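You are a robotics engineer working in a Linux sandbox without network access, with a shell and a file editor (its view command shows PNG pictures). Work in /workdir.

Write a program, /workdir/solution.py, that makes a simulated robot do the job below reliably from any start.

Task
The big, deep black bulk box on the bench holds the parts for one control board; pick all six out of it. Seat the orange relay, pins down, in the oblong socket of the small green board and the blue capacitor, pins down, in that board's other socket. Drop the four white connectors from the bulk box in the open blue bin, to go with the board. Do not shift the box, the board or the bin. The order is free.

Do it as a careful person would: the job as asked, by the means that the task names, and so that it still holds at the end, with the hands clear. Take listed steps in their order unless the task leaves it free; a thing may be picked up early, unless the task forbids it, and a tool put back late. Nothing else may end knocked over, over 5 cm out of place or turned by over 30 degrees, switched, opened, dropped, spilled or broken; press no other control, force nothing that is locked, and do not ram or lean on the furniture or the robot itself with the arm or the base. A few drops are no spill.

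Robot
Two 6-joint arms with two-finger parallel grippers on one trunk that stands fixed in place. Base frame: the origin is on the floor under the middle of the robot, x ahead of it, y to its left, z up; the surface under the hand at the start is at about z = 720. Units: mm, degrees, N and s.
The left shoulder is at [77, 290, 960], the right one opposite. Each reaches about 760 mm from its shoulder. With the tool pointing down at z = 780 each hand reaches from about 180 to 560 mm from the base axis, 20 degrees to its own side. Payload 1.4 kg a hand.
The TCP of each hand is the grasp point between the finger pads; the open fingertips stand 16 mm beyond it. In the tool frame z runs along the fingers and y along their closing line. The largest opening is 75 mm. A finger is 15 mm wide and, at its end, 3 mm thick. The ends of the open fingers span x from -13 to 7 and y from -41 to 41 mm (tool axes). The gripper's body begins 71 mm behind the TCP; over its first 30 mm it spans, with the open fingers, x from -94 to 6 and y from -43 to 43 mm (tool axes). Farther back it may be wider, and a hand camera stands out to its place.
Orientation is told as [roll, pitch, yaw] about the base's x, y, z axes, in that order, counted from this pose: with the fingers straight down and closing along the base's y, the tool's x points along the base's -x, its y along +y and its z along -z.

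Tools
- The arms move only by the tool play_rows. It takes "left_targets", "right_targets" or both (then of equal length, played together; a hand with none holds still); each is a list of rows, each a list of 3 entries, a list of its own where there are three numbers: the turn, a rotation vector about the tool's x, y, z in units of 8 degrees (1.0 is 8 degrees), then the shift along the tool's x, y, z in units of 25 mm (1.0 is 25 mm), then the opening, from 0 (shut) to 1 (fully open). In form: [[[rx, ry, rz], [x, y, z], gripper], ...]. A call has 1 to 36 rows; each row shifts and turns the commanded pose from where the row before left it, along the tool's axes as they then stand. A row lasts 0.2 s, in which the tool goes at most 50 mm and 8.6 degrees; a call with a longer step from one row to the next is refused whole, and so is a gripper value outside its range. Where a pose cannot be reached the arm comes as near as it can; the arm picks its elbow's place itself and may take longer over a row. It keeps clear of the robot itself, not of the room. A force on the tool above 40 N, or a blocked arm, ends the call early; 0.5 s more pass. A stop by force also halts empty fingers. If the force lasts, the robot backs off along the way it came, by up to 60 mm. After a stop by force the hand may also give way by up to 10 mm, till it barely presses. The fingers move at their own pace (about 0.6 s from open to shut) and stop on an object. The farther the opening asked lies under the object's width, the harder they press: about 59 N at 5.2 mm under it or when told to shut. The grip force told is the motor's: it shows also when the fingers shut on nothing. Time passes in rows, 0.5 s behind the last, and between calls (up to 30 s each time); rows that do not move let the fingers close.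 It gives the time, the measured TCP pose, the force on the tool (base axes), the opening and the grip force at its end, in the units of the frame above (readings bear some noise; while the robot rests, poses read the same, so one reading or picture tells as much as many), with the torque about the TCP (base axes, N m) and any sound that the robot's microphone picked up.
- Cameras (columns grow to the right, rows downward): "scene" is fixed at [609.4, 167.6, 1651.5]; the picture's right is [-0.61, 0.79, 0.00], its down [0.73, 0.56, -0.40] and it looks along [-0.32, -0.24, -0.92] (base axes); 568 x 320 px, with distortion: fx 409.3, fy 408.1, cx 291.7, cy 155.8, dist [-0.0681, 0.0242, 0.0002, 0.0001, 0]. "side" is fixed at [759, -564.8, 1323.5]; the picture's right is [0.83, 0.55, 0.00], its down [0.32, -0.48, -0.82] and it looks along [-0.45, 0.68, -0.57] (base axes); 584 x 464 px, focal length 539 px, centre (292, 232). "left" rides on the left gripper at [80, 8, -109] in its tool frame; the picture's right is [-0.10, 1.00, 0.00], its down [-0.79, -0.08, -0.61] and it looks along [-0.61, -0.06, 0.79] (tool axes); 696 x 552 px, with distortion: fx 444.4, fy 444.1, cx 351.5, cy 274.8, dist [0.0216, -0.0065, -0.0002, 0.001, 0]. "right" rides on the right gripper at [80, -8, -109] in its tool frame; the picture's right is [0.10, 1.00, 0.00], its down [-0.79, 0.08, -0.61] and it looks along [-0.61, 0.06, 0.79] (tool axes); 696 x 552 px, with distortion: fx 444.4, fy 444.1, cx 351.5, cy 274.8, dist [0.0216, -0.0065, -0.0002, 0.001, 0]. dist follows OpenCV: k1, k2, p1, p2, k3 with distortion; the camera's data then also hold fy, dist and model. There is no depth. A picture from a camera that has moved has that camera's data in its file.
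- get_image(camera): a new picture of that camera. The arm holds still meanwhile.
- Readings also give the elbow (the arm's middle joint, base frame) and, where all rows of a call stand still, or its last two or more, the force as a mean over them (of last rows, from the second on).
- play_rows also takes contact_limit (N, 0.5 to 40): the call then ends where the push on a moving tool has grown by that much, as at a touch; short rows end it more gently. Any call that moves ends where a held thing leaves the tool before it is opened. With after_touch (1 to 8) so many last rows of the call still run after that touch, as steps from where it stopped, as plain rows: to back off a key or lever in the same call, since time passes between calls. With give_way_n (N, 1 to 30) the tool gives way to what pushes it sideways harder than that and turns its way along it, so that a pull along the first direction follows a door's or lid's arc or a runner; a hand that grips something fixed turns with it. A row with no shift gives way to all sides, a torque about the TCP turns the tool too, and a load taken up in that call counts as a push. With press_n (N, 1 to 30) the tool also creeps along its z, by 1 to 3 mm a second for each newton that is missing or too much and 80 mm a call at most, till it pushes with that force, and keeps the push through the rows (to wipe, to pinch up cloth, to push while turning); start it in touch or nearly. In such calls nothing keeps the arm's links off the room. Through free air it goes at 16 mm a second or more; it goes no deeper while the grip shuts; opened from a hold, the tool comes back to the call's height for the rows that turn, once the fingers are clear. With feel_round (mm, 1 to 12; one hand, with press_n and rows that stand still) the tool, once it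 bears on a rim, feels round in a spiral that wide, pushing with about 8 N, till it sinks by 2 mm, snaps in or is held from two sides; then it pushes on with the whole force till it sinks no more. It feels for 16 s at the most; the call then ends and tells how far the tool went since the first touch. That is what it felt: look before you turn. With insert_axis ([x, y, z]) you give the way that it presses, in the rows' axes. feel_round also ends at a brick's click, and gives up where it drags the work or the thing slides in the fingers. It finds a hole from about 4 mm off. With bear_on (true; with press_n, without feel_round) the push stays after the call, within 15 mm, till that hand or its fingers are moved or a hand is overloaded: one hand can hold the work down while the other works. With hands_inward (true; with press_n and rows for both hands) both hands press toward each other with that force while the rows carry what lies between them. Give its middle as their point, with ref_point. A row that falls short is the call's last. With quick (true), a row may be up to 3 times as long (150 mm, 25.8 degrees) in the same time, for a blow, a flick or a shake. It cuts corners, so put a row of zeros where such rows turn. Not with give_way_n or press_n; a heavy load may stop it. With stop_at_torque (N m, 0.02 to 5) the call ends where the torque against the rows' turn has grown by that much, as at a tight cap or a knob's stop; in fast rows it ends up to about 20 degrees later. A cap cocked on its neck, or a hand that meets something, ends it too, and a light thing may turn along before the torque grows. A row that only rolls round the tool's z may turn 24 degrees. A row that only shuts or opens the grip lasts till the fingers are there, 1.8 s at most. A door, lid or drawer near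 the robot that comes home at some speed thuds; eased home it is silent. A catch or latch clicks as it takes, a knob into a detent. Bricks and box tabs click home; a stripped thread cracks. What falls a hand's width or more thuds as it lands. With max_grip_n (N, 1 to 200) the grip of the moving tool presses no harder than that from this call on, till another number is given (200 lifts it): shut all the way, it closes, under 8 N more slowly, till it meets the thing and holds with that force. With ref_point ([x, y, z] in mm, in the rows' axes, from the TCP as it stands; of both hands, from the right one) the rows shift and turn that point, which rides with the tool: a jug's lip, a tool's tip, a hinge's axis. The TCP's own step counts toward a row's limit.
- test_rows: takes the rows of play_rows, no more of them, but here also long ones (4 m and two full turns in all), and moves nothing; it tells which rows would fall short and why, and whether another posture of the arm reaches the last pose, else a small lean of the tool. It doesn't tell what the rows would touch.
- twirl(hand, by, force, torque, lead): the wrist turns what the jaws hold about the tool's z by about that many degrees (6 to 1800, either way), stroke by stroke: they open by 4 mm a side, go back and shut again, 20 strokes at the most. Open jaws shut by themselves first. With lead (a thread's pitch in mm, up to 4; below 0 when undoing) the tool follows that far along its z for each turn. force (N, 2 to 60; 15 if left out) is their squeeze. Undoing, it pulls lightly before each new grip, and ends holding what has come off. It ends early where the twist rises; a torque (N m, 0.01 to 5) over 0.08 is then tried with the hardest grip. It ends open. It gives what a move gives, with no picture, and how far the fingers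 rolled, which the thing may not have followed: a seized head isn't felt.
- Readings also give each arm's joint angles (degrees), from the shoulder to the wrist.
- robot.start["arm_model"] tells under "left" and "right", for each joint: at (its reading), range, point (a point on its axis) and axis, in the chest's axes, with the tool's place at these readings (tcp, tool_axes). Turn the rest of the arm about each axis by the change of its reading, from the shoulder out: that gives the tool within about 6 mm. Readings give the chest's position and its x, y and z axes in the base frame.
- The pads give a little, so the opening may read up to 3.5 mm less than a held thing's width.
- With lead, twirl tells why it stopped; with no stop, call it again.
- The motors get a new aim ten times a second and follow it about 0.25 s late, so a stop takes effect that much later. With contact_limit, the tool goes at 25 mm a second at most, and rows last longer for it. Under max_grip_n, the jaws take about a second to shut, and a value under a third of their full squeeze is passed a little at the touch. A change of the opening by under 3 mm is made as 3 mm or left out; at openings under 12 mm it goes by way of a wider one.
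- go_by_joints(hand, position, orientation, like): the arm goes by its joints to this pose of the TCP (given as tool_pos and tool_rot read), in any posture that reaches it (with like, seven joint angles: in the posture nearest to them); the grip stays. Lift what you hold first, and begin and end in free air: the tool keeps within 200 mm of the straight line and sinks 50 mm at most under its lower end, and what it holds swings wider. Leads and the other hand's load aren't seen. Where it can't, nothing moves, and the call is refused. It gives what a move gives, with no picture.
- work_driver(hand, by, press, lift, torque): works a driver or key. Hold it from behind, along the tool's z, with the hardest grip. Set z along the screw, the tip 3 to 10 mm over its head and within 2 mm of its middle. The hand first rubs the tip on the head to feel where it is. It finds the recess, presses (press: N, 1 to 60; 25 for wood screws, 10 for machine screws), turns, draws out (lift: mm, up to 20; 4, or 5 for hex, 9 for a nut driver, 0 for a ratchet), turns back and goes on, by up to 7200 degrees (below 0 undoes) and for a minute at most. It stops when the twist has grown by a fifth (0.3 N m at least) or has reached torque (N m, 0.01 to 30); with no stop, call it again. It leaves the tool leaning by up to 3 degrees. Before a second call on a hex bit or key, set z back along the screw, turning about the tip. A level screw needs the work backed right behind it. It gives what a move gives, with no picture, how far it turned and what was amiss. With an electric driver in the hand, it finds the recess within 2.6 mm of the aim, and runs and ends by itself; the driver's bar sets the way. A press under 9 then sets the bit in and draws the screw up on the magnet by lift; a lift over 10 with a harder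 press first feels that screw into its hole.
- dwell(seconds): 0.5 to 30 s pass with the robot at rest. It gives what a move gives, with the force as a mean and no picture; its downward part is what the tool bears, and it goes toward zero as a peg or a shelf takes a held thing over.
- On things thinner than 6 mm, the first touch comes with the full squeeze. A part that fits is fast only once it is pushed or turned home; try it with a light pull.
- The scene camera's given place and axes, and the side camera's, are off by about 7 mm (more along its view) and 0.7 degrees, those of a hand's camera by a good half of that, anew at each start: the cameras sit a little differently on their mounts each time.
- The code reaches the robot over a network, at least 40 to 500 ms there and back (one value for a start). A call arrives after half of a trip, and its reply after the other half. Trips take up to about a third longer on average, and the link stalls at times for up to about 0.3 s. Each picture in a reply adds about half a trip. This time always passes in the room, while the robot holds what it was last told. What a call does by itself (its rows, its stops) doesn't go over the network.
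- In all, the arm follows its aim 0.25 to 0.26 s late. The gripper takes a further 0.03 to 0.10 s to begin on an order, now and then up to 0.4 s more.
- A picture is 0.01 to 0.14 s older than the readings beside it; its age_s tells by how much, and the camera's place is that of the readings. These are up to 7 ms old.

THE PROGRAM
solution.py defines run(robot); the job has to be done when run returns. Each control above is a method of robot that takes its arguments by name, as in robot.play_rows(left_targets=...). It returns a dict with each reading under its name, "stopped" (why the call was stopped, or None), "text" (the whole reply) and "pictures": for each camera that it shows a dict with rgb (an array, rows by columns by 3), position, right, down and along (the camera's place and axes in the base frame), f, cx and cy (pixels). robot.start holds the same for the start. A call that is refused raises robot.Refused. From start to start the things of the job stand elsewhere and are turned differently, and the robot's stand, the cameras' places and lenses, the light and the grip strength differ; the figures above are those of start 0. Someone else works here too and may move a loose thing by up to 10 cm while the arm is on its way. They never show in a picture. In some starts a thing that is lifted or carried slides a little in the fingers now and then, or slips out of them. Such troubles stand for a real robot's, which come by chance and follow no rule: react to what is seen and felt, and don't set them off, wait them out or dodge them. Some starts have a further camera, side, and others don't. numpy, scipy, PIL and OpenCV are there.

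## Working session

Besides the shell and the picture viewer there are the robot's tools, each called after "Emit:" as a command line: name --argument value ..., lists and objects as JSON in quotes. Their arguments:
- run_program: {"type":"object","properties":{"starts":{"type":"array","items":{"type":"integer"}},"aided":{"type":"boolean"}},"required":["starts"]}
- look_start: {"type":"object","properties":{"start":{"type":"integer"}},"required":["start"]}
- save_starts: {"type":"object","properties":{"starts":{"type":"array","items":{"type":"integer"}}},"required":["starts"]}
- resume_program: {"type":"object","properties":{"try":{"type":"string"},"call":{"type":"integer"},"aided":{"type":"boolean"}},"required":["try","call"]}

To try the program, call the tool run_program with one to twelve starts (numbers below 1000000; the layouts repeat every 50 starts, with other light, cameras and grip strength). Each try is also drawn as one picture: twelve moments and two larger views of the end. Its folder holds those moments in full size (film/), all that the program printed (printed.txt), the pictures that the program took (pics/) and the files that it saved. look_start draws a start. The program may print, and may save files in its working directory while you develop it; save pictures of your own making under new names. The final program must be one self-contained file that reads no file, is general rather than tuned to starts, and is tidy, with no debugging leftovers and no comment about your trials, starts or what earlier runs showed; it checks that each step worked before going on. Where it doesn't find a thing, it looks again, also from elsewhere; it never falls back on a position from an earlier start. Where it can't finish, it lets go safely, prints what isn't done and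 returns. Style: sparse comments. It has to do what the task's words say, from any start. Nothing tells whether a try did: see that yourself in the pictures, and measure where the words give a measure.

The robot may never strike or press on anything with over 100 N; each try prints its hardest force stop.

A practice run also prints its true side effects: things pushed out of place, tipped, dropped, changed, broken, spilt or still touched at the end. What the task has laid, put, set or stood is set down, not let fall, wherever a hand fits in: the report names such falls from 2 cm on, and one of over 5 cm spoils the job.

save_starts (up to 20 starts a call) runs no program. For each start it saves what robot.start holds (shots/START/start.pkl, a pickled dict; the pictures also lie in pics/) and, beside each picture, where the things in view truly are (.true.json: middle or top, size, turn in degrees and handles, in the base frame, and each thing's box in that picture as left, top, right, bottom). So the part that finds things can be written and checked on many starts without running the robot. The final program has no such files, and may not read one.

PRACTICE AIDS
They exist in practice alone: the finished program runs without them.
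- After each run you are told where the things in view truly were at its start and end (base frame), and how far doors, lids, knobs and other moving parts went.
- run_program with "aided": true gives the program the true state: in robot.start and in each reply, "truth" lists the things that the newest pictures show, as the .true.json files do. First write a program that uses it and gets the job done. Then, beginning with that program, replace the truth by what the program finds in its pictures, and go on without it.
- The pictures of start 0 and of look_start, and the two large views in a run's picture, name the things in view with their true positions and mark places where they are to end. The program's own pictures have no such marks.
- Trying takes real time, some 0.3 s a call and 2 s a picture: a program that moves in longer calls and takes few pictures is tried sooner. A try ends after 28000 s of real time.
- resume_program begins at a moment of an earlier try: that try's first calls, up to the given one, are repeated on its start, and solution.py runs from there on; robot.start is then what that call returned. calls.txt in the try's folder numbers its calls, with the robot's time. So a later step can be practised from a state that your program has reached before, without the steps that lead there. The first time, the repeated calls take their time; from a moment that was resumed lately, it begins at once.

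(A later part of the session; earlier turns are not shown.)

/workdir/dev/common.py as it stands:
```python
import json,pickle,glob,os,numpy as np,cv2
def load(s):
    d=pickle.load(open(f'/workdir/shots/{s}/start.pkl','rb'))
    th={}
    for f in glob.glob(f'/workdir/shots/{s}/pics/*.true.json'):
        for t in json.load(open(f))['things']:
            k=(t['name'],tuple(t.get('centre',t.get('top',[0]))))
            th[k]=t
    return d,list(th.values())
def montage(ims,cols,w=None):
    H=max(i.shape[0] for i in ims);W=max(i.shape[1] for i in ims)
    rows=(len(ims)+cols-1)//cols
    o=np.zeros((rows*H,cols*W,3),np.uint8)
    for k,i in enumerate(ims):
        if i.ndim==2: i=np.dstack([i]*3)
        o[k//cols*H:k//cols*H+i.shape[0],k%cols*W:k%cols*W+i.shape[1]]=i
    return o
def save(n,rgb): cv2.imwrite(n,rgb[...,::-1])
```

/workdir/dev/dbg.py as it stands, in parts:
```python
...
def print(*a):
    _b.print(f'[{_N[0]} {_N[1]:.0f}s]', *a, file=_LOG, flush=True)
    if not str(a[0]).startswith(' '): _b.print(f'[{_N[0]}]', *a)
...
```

View /tmp/a.png

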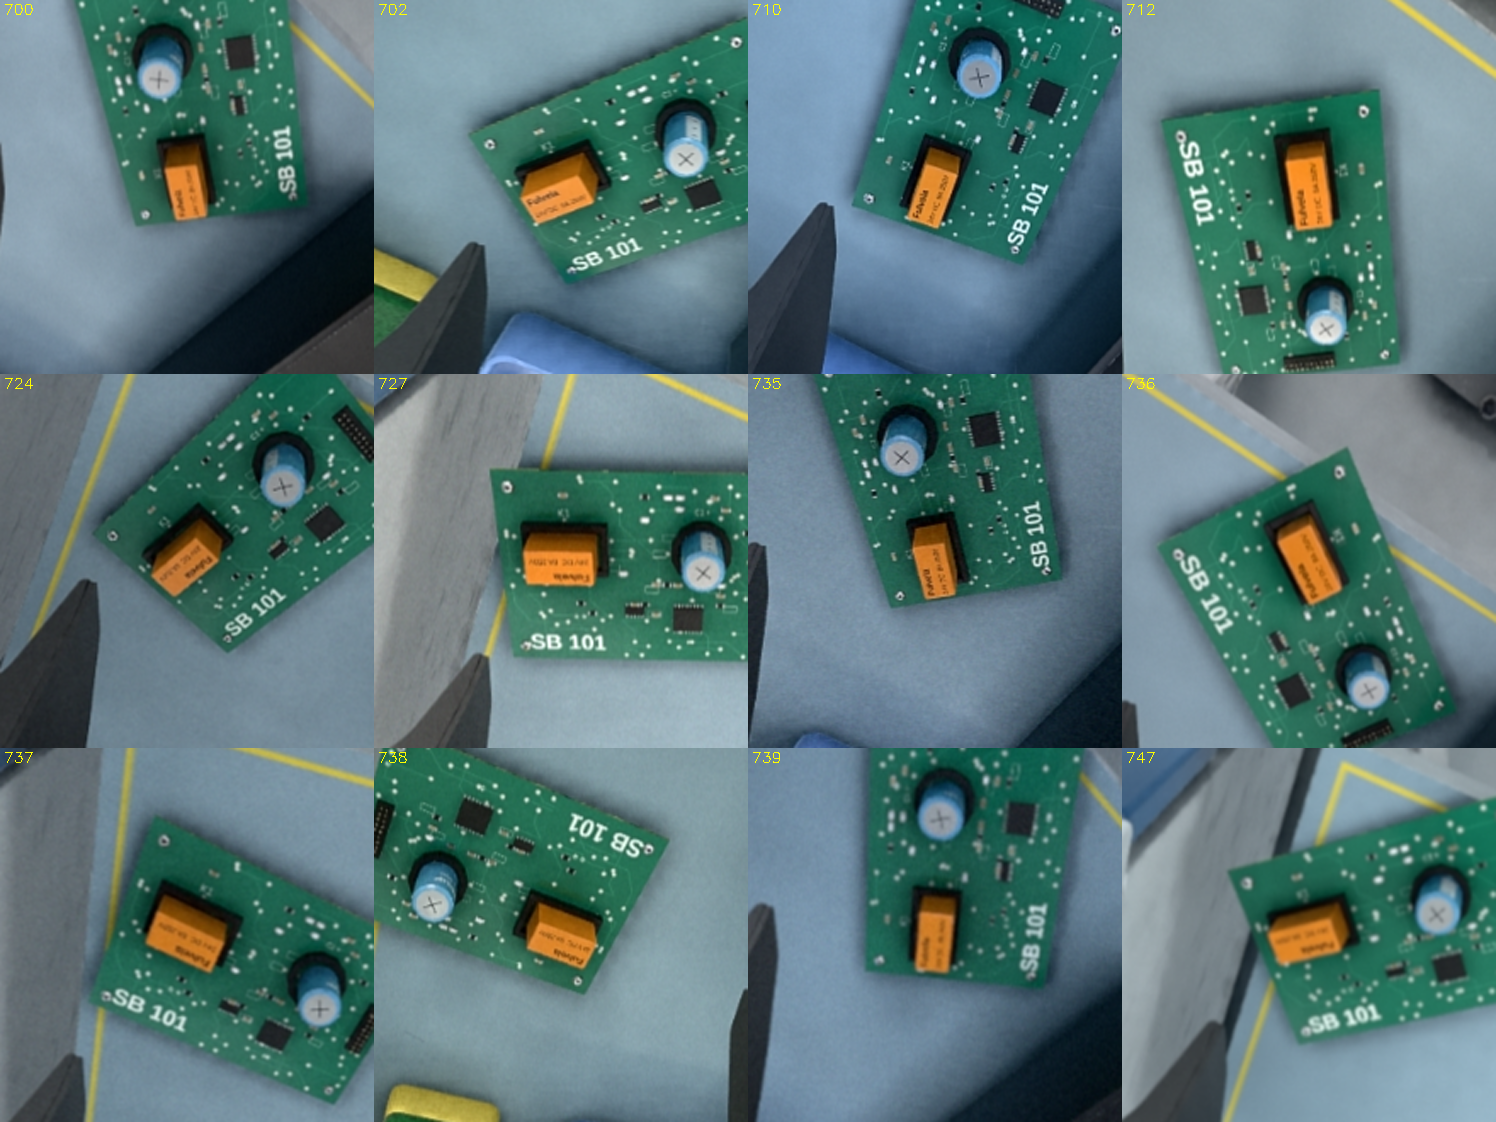

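```bash
cd /workdir/dev; cat pv.py; cat ol.py; ls ../runs/058_start738/pics | tail -2;  ls ../runs/058_start724/pics | tail -2
```

```text
# pv.py run from to scale cols [side] : montage of the program's own pictures
import sys,glob,cv2,json,numpy as np
r,a,b,sc,cols=sys.argv[1],int(sys.argv[2]),int(sys.argv[3]),float(sys.argv[4]),int(sys.argv[5]);ims=[]
for f in sorted(glob.glob(f'/workdir/runs/{r}/pics/*.png')):
    n=int(f.split('/')[-1].split('_')[0])
    if a<=n<=b and ('left' in f or 'right' in f):
        im=cv2.imread(f)[:470];im=np.uint8(255*(im/255)**.8);im=cv2.resize(im,None,fx=sc,fy=sc,interpolation=cv2.INTER_AREA)
        p=json.load(open(f[:-3]+'json'))['position'];cv2.putText(im,f"{f.split('/')[-1][:5]} {np.round(p).astype(int)}",(3,12),0,.42,(0,255,255),1);ims.append(im)
while len(ims)%cols: ims.append(0*ims[0])
cv2.imwrite('/tmp/a.png',np.vstack([np.hstack(ims[i:i+cols]) for i in range(0,len(ims),cols)]))
# open-loop replay of a clean run's pictures: ol.py RUN[:lastcall] ...
import sys,glob,json,importlib
from multiprocessing import Pool
import sol
from sol import *
from common import load
np.set_printoptions(precision=1,suppress=True,floatmode='fixed')
class End(BaseException): pass
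def pic(f):
    d=json.load(open(f[:-3]+'json'));d['rgb']=cv2.imread(f)[:,:,::-1].copy();return d
def go(a):
    run,_,last=a.partition(':');D=f'/workdir/runs/{run}';out=[run];cv2.setNumThreads(1)
    P=[f for f in sorted(glob.glob(D+'/pics/*.png')) if '/000_' not in f];C=[l.split()[-1] for l in open(D+'/calls.txt')]
    import pickle;st=pickle.load(open(f"/workdir/shots/{int(run.split('start')[1])}/start.pkl",'rb'))
    S=dict(i=0,k=0,arm=None,n=0)
    class R:
        start=st
        class Refused(Exception): pass
        def get_image(s,camera):
            while C[S['i']]!='get_image': S['i']+=1
            S['i']+=1;S['k']+=1
            if S['i']>int(last or 9999) or camera not in P[S['k']-1]: raise End
            return {'pictures':{camera:pic(P[S['k']-1])}}
        def play_rows(s,**k):
            h=S['arm'];S['i']+=C[S['i']]=='play_rows';fn=sys._getframe(3).f_code.co_name
            if fn=='grip': T=h.chain.forward(h.q)
            elif C[S['i']]=='get_image' and h.side in P[S['k']]: T=told_pose(json.load(open(P[S['k']][:-3]+'json')))@inv(h.told_mount)
            else: T=pose(3*X*(fn=='run_up'))@h.chain.forward(h.goal)
            w=h.opening if h.opening else S['w']
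            return {'stopped':None,f'{h.side}_tool_pos':T[:3,3],f'{h.side}_tool_rot':Rotation.from_matrix(T[:3,:3]@DOWN).as_euler('xyz',degrees=True),f'{h.side}_gripper_width':w}
    op,oc,ol,og=Arm.play,Hand.close_on,Hand.look,Hand.let_go
    def play(h,*a,**k): S['arm']=h;op(h,*a,**k)
    def close(h,part,w): S['w']=w-1;S['t']=part.middle[2]-h.scene.bench;oc(h,part,w)
    def look(h):
        l=ol(h)
        if h.held and h.held.kind in SOCKETS and h.scene.board.T is not None:
            k=h.held.kind;T=h.scene.board.T@SOCKETS[k];u=(l.camera-T)[:3,3]*[1,1,0];u/=norm(u);m=np.array([u,np.cross(Z,u),Z])@(h.tool@h.hold-T)[:3,3]
            if last: out.append(f"\n{P[S['k']-1][-13:-10]} {k.name[:3]} {m} hold {apply(h.hold,k.middle)} gripped {apply(h.gripped,k.middle)} socket dist {norm((l.camera-T)[:3,3]):.1f}")
            elif norm(m)<6.8: out.append(f"{k.name[0]}{m[2]:.1f}")
        return l
    def let_go(h,*a):
        if sys._getframe(1).f_code.co_name=='insert':
            out.append('|');S['n']+=1
            if S['n']==2: raise End
        og(h,*a)
    Arm.play,Hand.close_on,Hand.look,Hand.let_go=play,close,look,let_go
    try: sol.run(R())
    except (End,IndexError): pass
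    Arm.play,Hand.close_on,Hand.look,Hand.let_go=op,oc,ol,og
    return ' '.join(out)
if __name__=='__main__':
    for o in Pool(2).imap(go,sys.argv[1:]): print(o,flush=True)
309_right.json
309_right.png
282_right.json
282_right.png
```

```bash
cd /workdir/dev; python pv.py 058_start738 1 400 0.235 12; cp /tmp/a.png /tmp/b.png; python pv.py 058_start724 1 400 0.235 12
```

```text
(no output)
```

View /tmp/b.png

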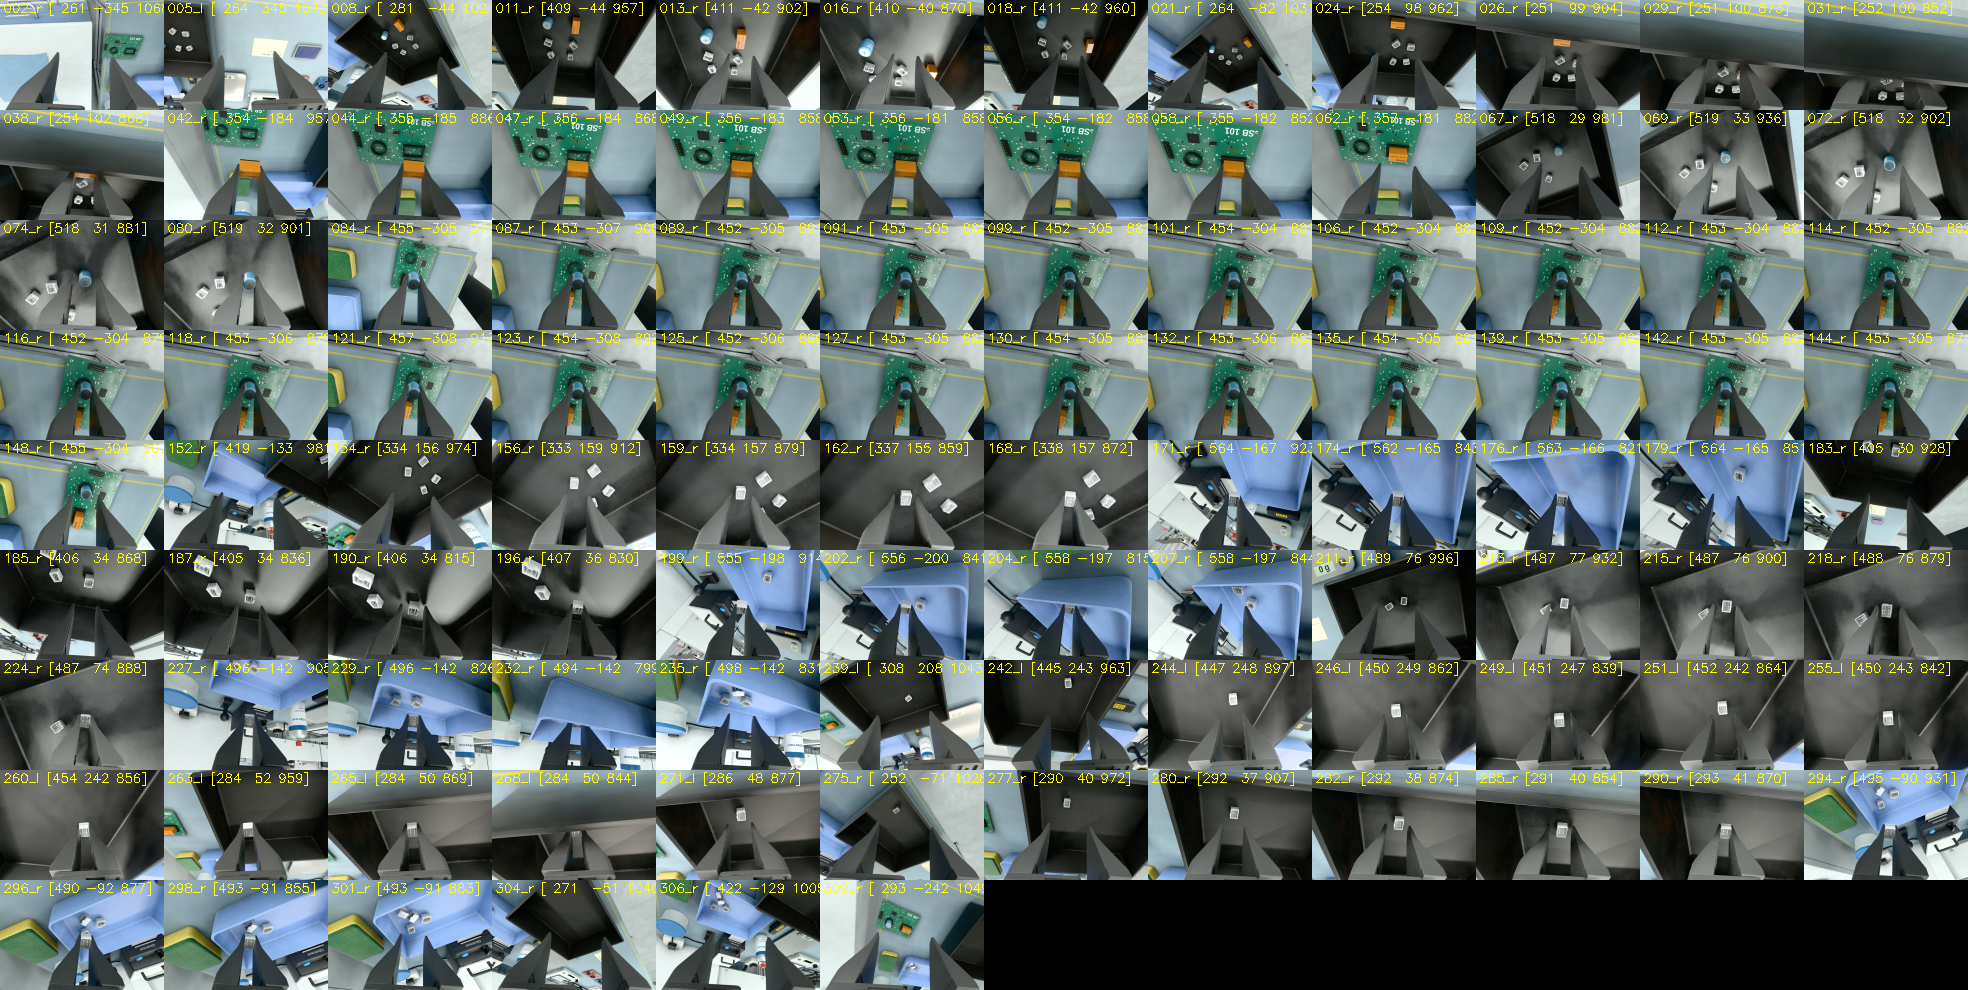

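View /tmp/a.png

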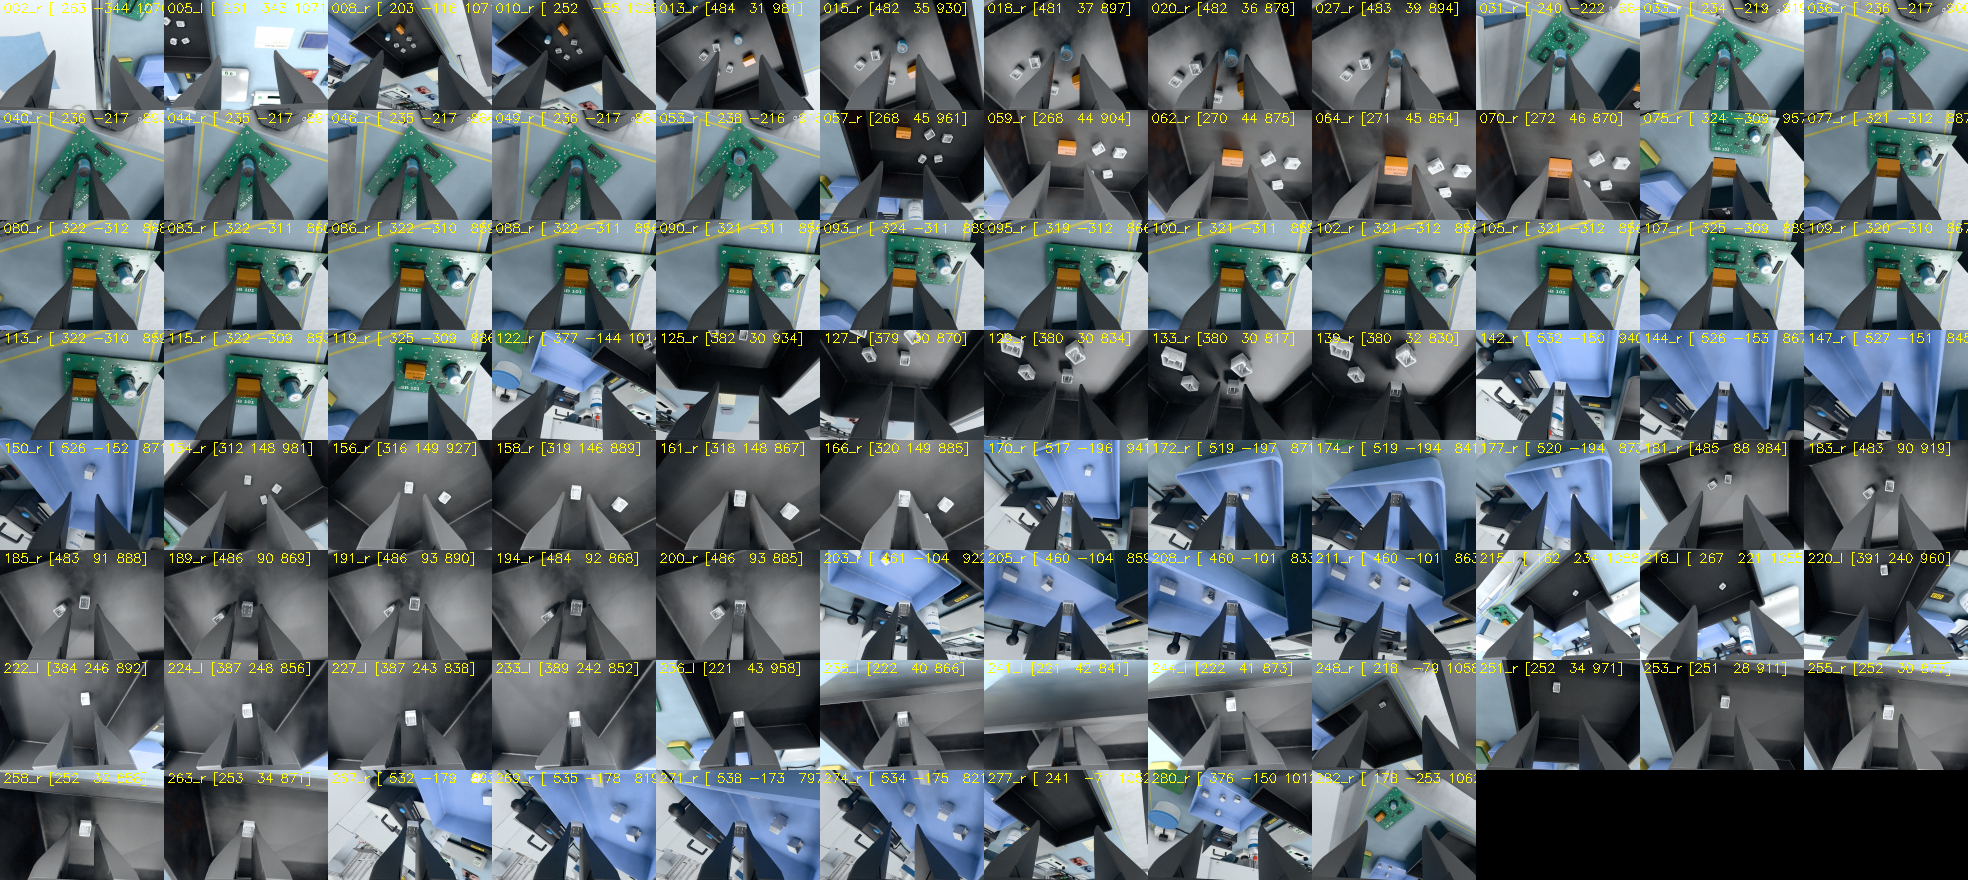

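```bash
cd /workdir/dev; python - <<'E'
import glob,cv2,numpy as np
rows=[]
for D in sorted(glob.glob('/workdir/runs/058_*')):
    L=[l.split() for l in open(D+'/calls.txt')];C=[l[-1][0] for l in L];t=[float(l[1]) for l in L]
    P=[f for f in sorted(glob.glob(D+'/pics/*.png')) if '/000_' not in f]
    idx=np.cumsum([c=='g' for c in C])-1;ims=[];out=[]
    for i in range(len(C)-5):
        if ''.join(C[i:i+6])=='gppppg' and t[i+2]-t[i+1]<2.6 and t[i+4]-t[i+3]<t[i+3]-t[i+2]+.05 and t[i+1]-t[i]>t[i+2]-t[i+1]+.5:
            f=P[idx[i+5]];out.append(f.split('/')[-1][:5])
            im=cv2.resize(cv2.imread(f)[120:400,190:510],None,fx=.42,fy=.36,interpolation=cv2.INTER_AREA)
            cv2.putText(im,D[-3:]+' '+out[-1],(2,11),0,.4,(0,255,255),1);ims.append(im)
    print(D[-3:],out)
    rows.append(np.hstack((ims+[0*ims[0]]*10)[:10]))
cv2.imwrite('/tmp/a.png',np.vstack(rows))
E
```

```text
700 ['031_r', '069_r', '110_r', '139_r', '167_r', '206_r']
702 ['027_r', '076_r', '116_r', '144_r', '172_r', '207_l', '236_r']
710 ['028_r', '076_r', '127_r', '155_r', '183_r', '213_r']
712 ['028_r', '068_r', '109_r', '137_r', '165_r', '193_r']
724 ['027_r', '070_r', '139_r', '166_r', '200_r', '233_l', '263_r']
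727 ['041_r', '085_r', '123_r', '158_r', '193_r', '225_r']
735 ['028_r', '069_r', '117_r', '145_r', '173_r', '205_r']
736 ['034_r', '087_r', '124_r', '152_r', '181_r', '208_r']
737 ['026_r', '073_r', '129_r', '164_r', '197_r', '227_r']
738 ['038_r', '080_r', '168_r', '196_r', '224_r', '260_l', '290_r']
739 ['027_r', '066_r', '111_r', '139_r', '166_r', '200_l', '229_r']
747 ['028_r', '072_r', '112_r', '142_r', '175_r', '213_l', '248_r']
```

View /tmp/a.png

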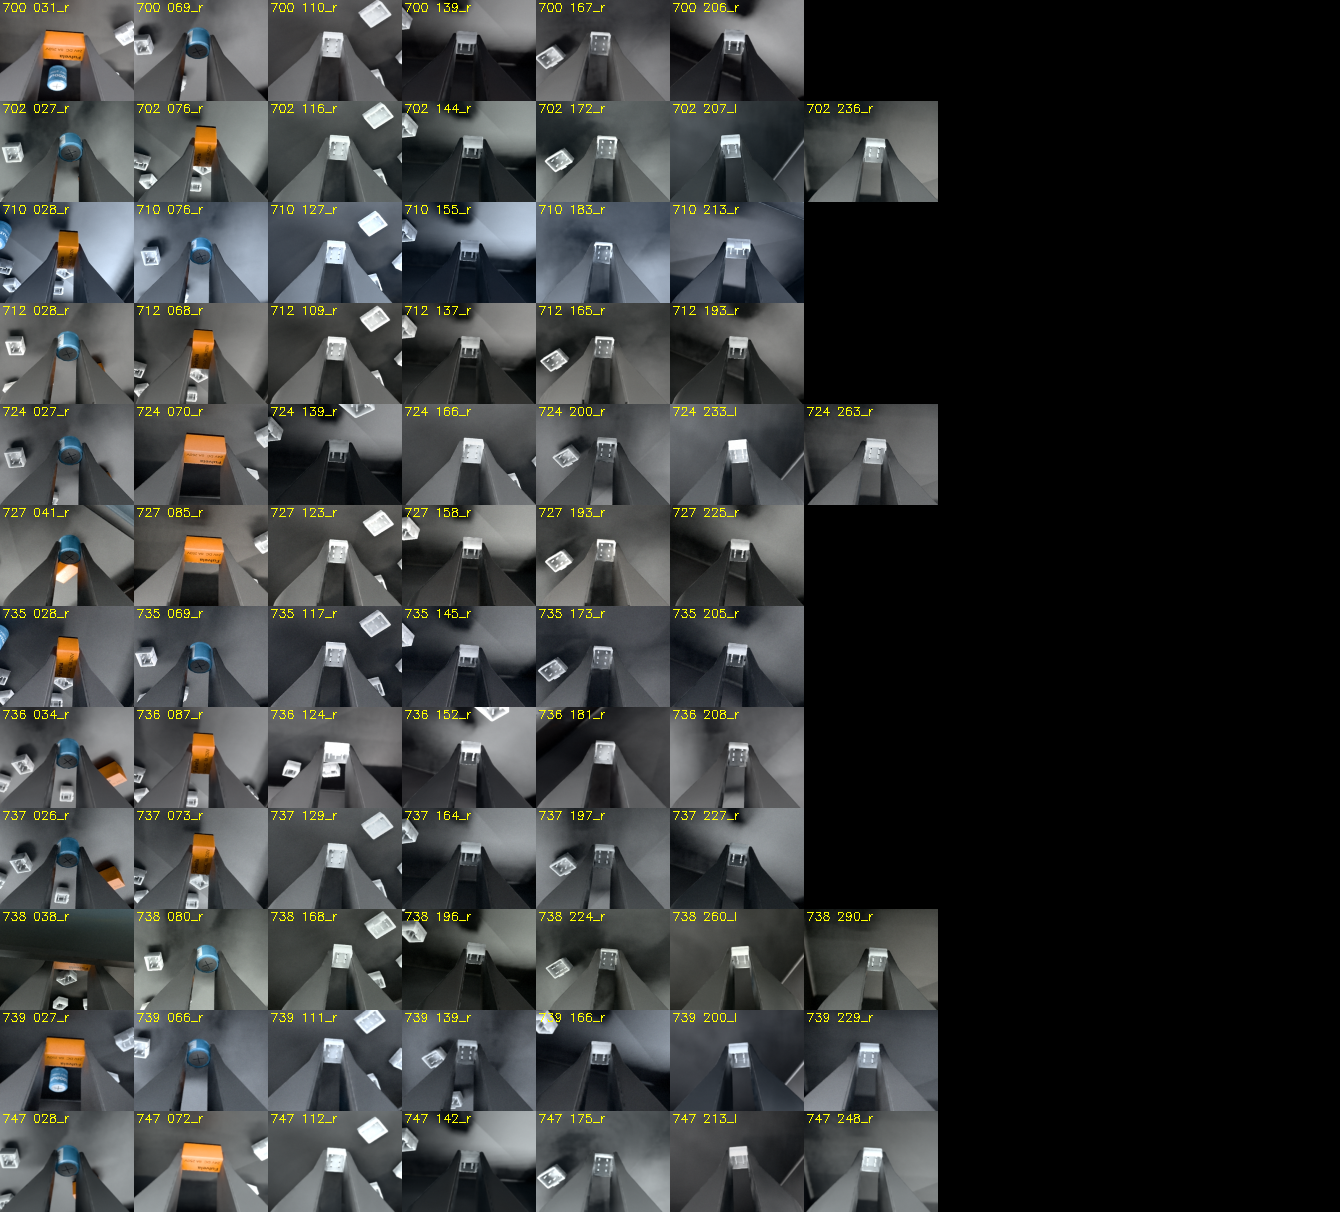

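```bash
cd /workdir; cmp solution.py runs/058_start700/solution.py && echo "same as tested"; grep -nE "open\(|imwrite|imread|pickle|truth|print\(|TODO|debug" solution.py; grep -nE "^(import|from) " solution.py
```

```text
same as tested
1351:            print(f"Not done: {self.to_do(kind)} x {kind.name} not in place ({reason}).")
6:import contextlib
7:import functools
8:import itertools
10:import cv2
11:import numpy as np
12:from scipy import ndimage
13:from scipy.spatial.transform import Rotation
```

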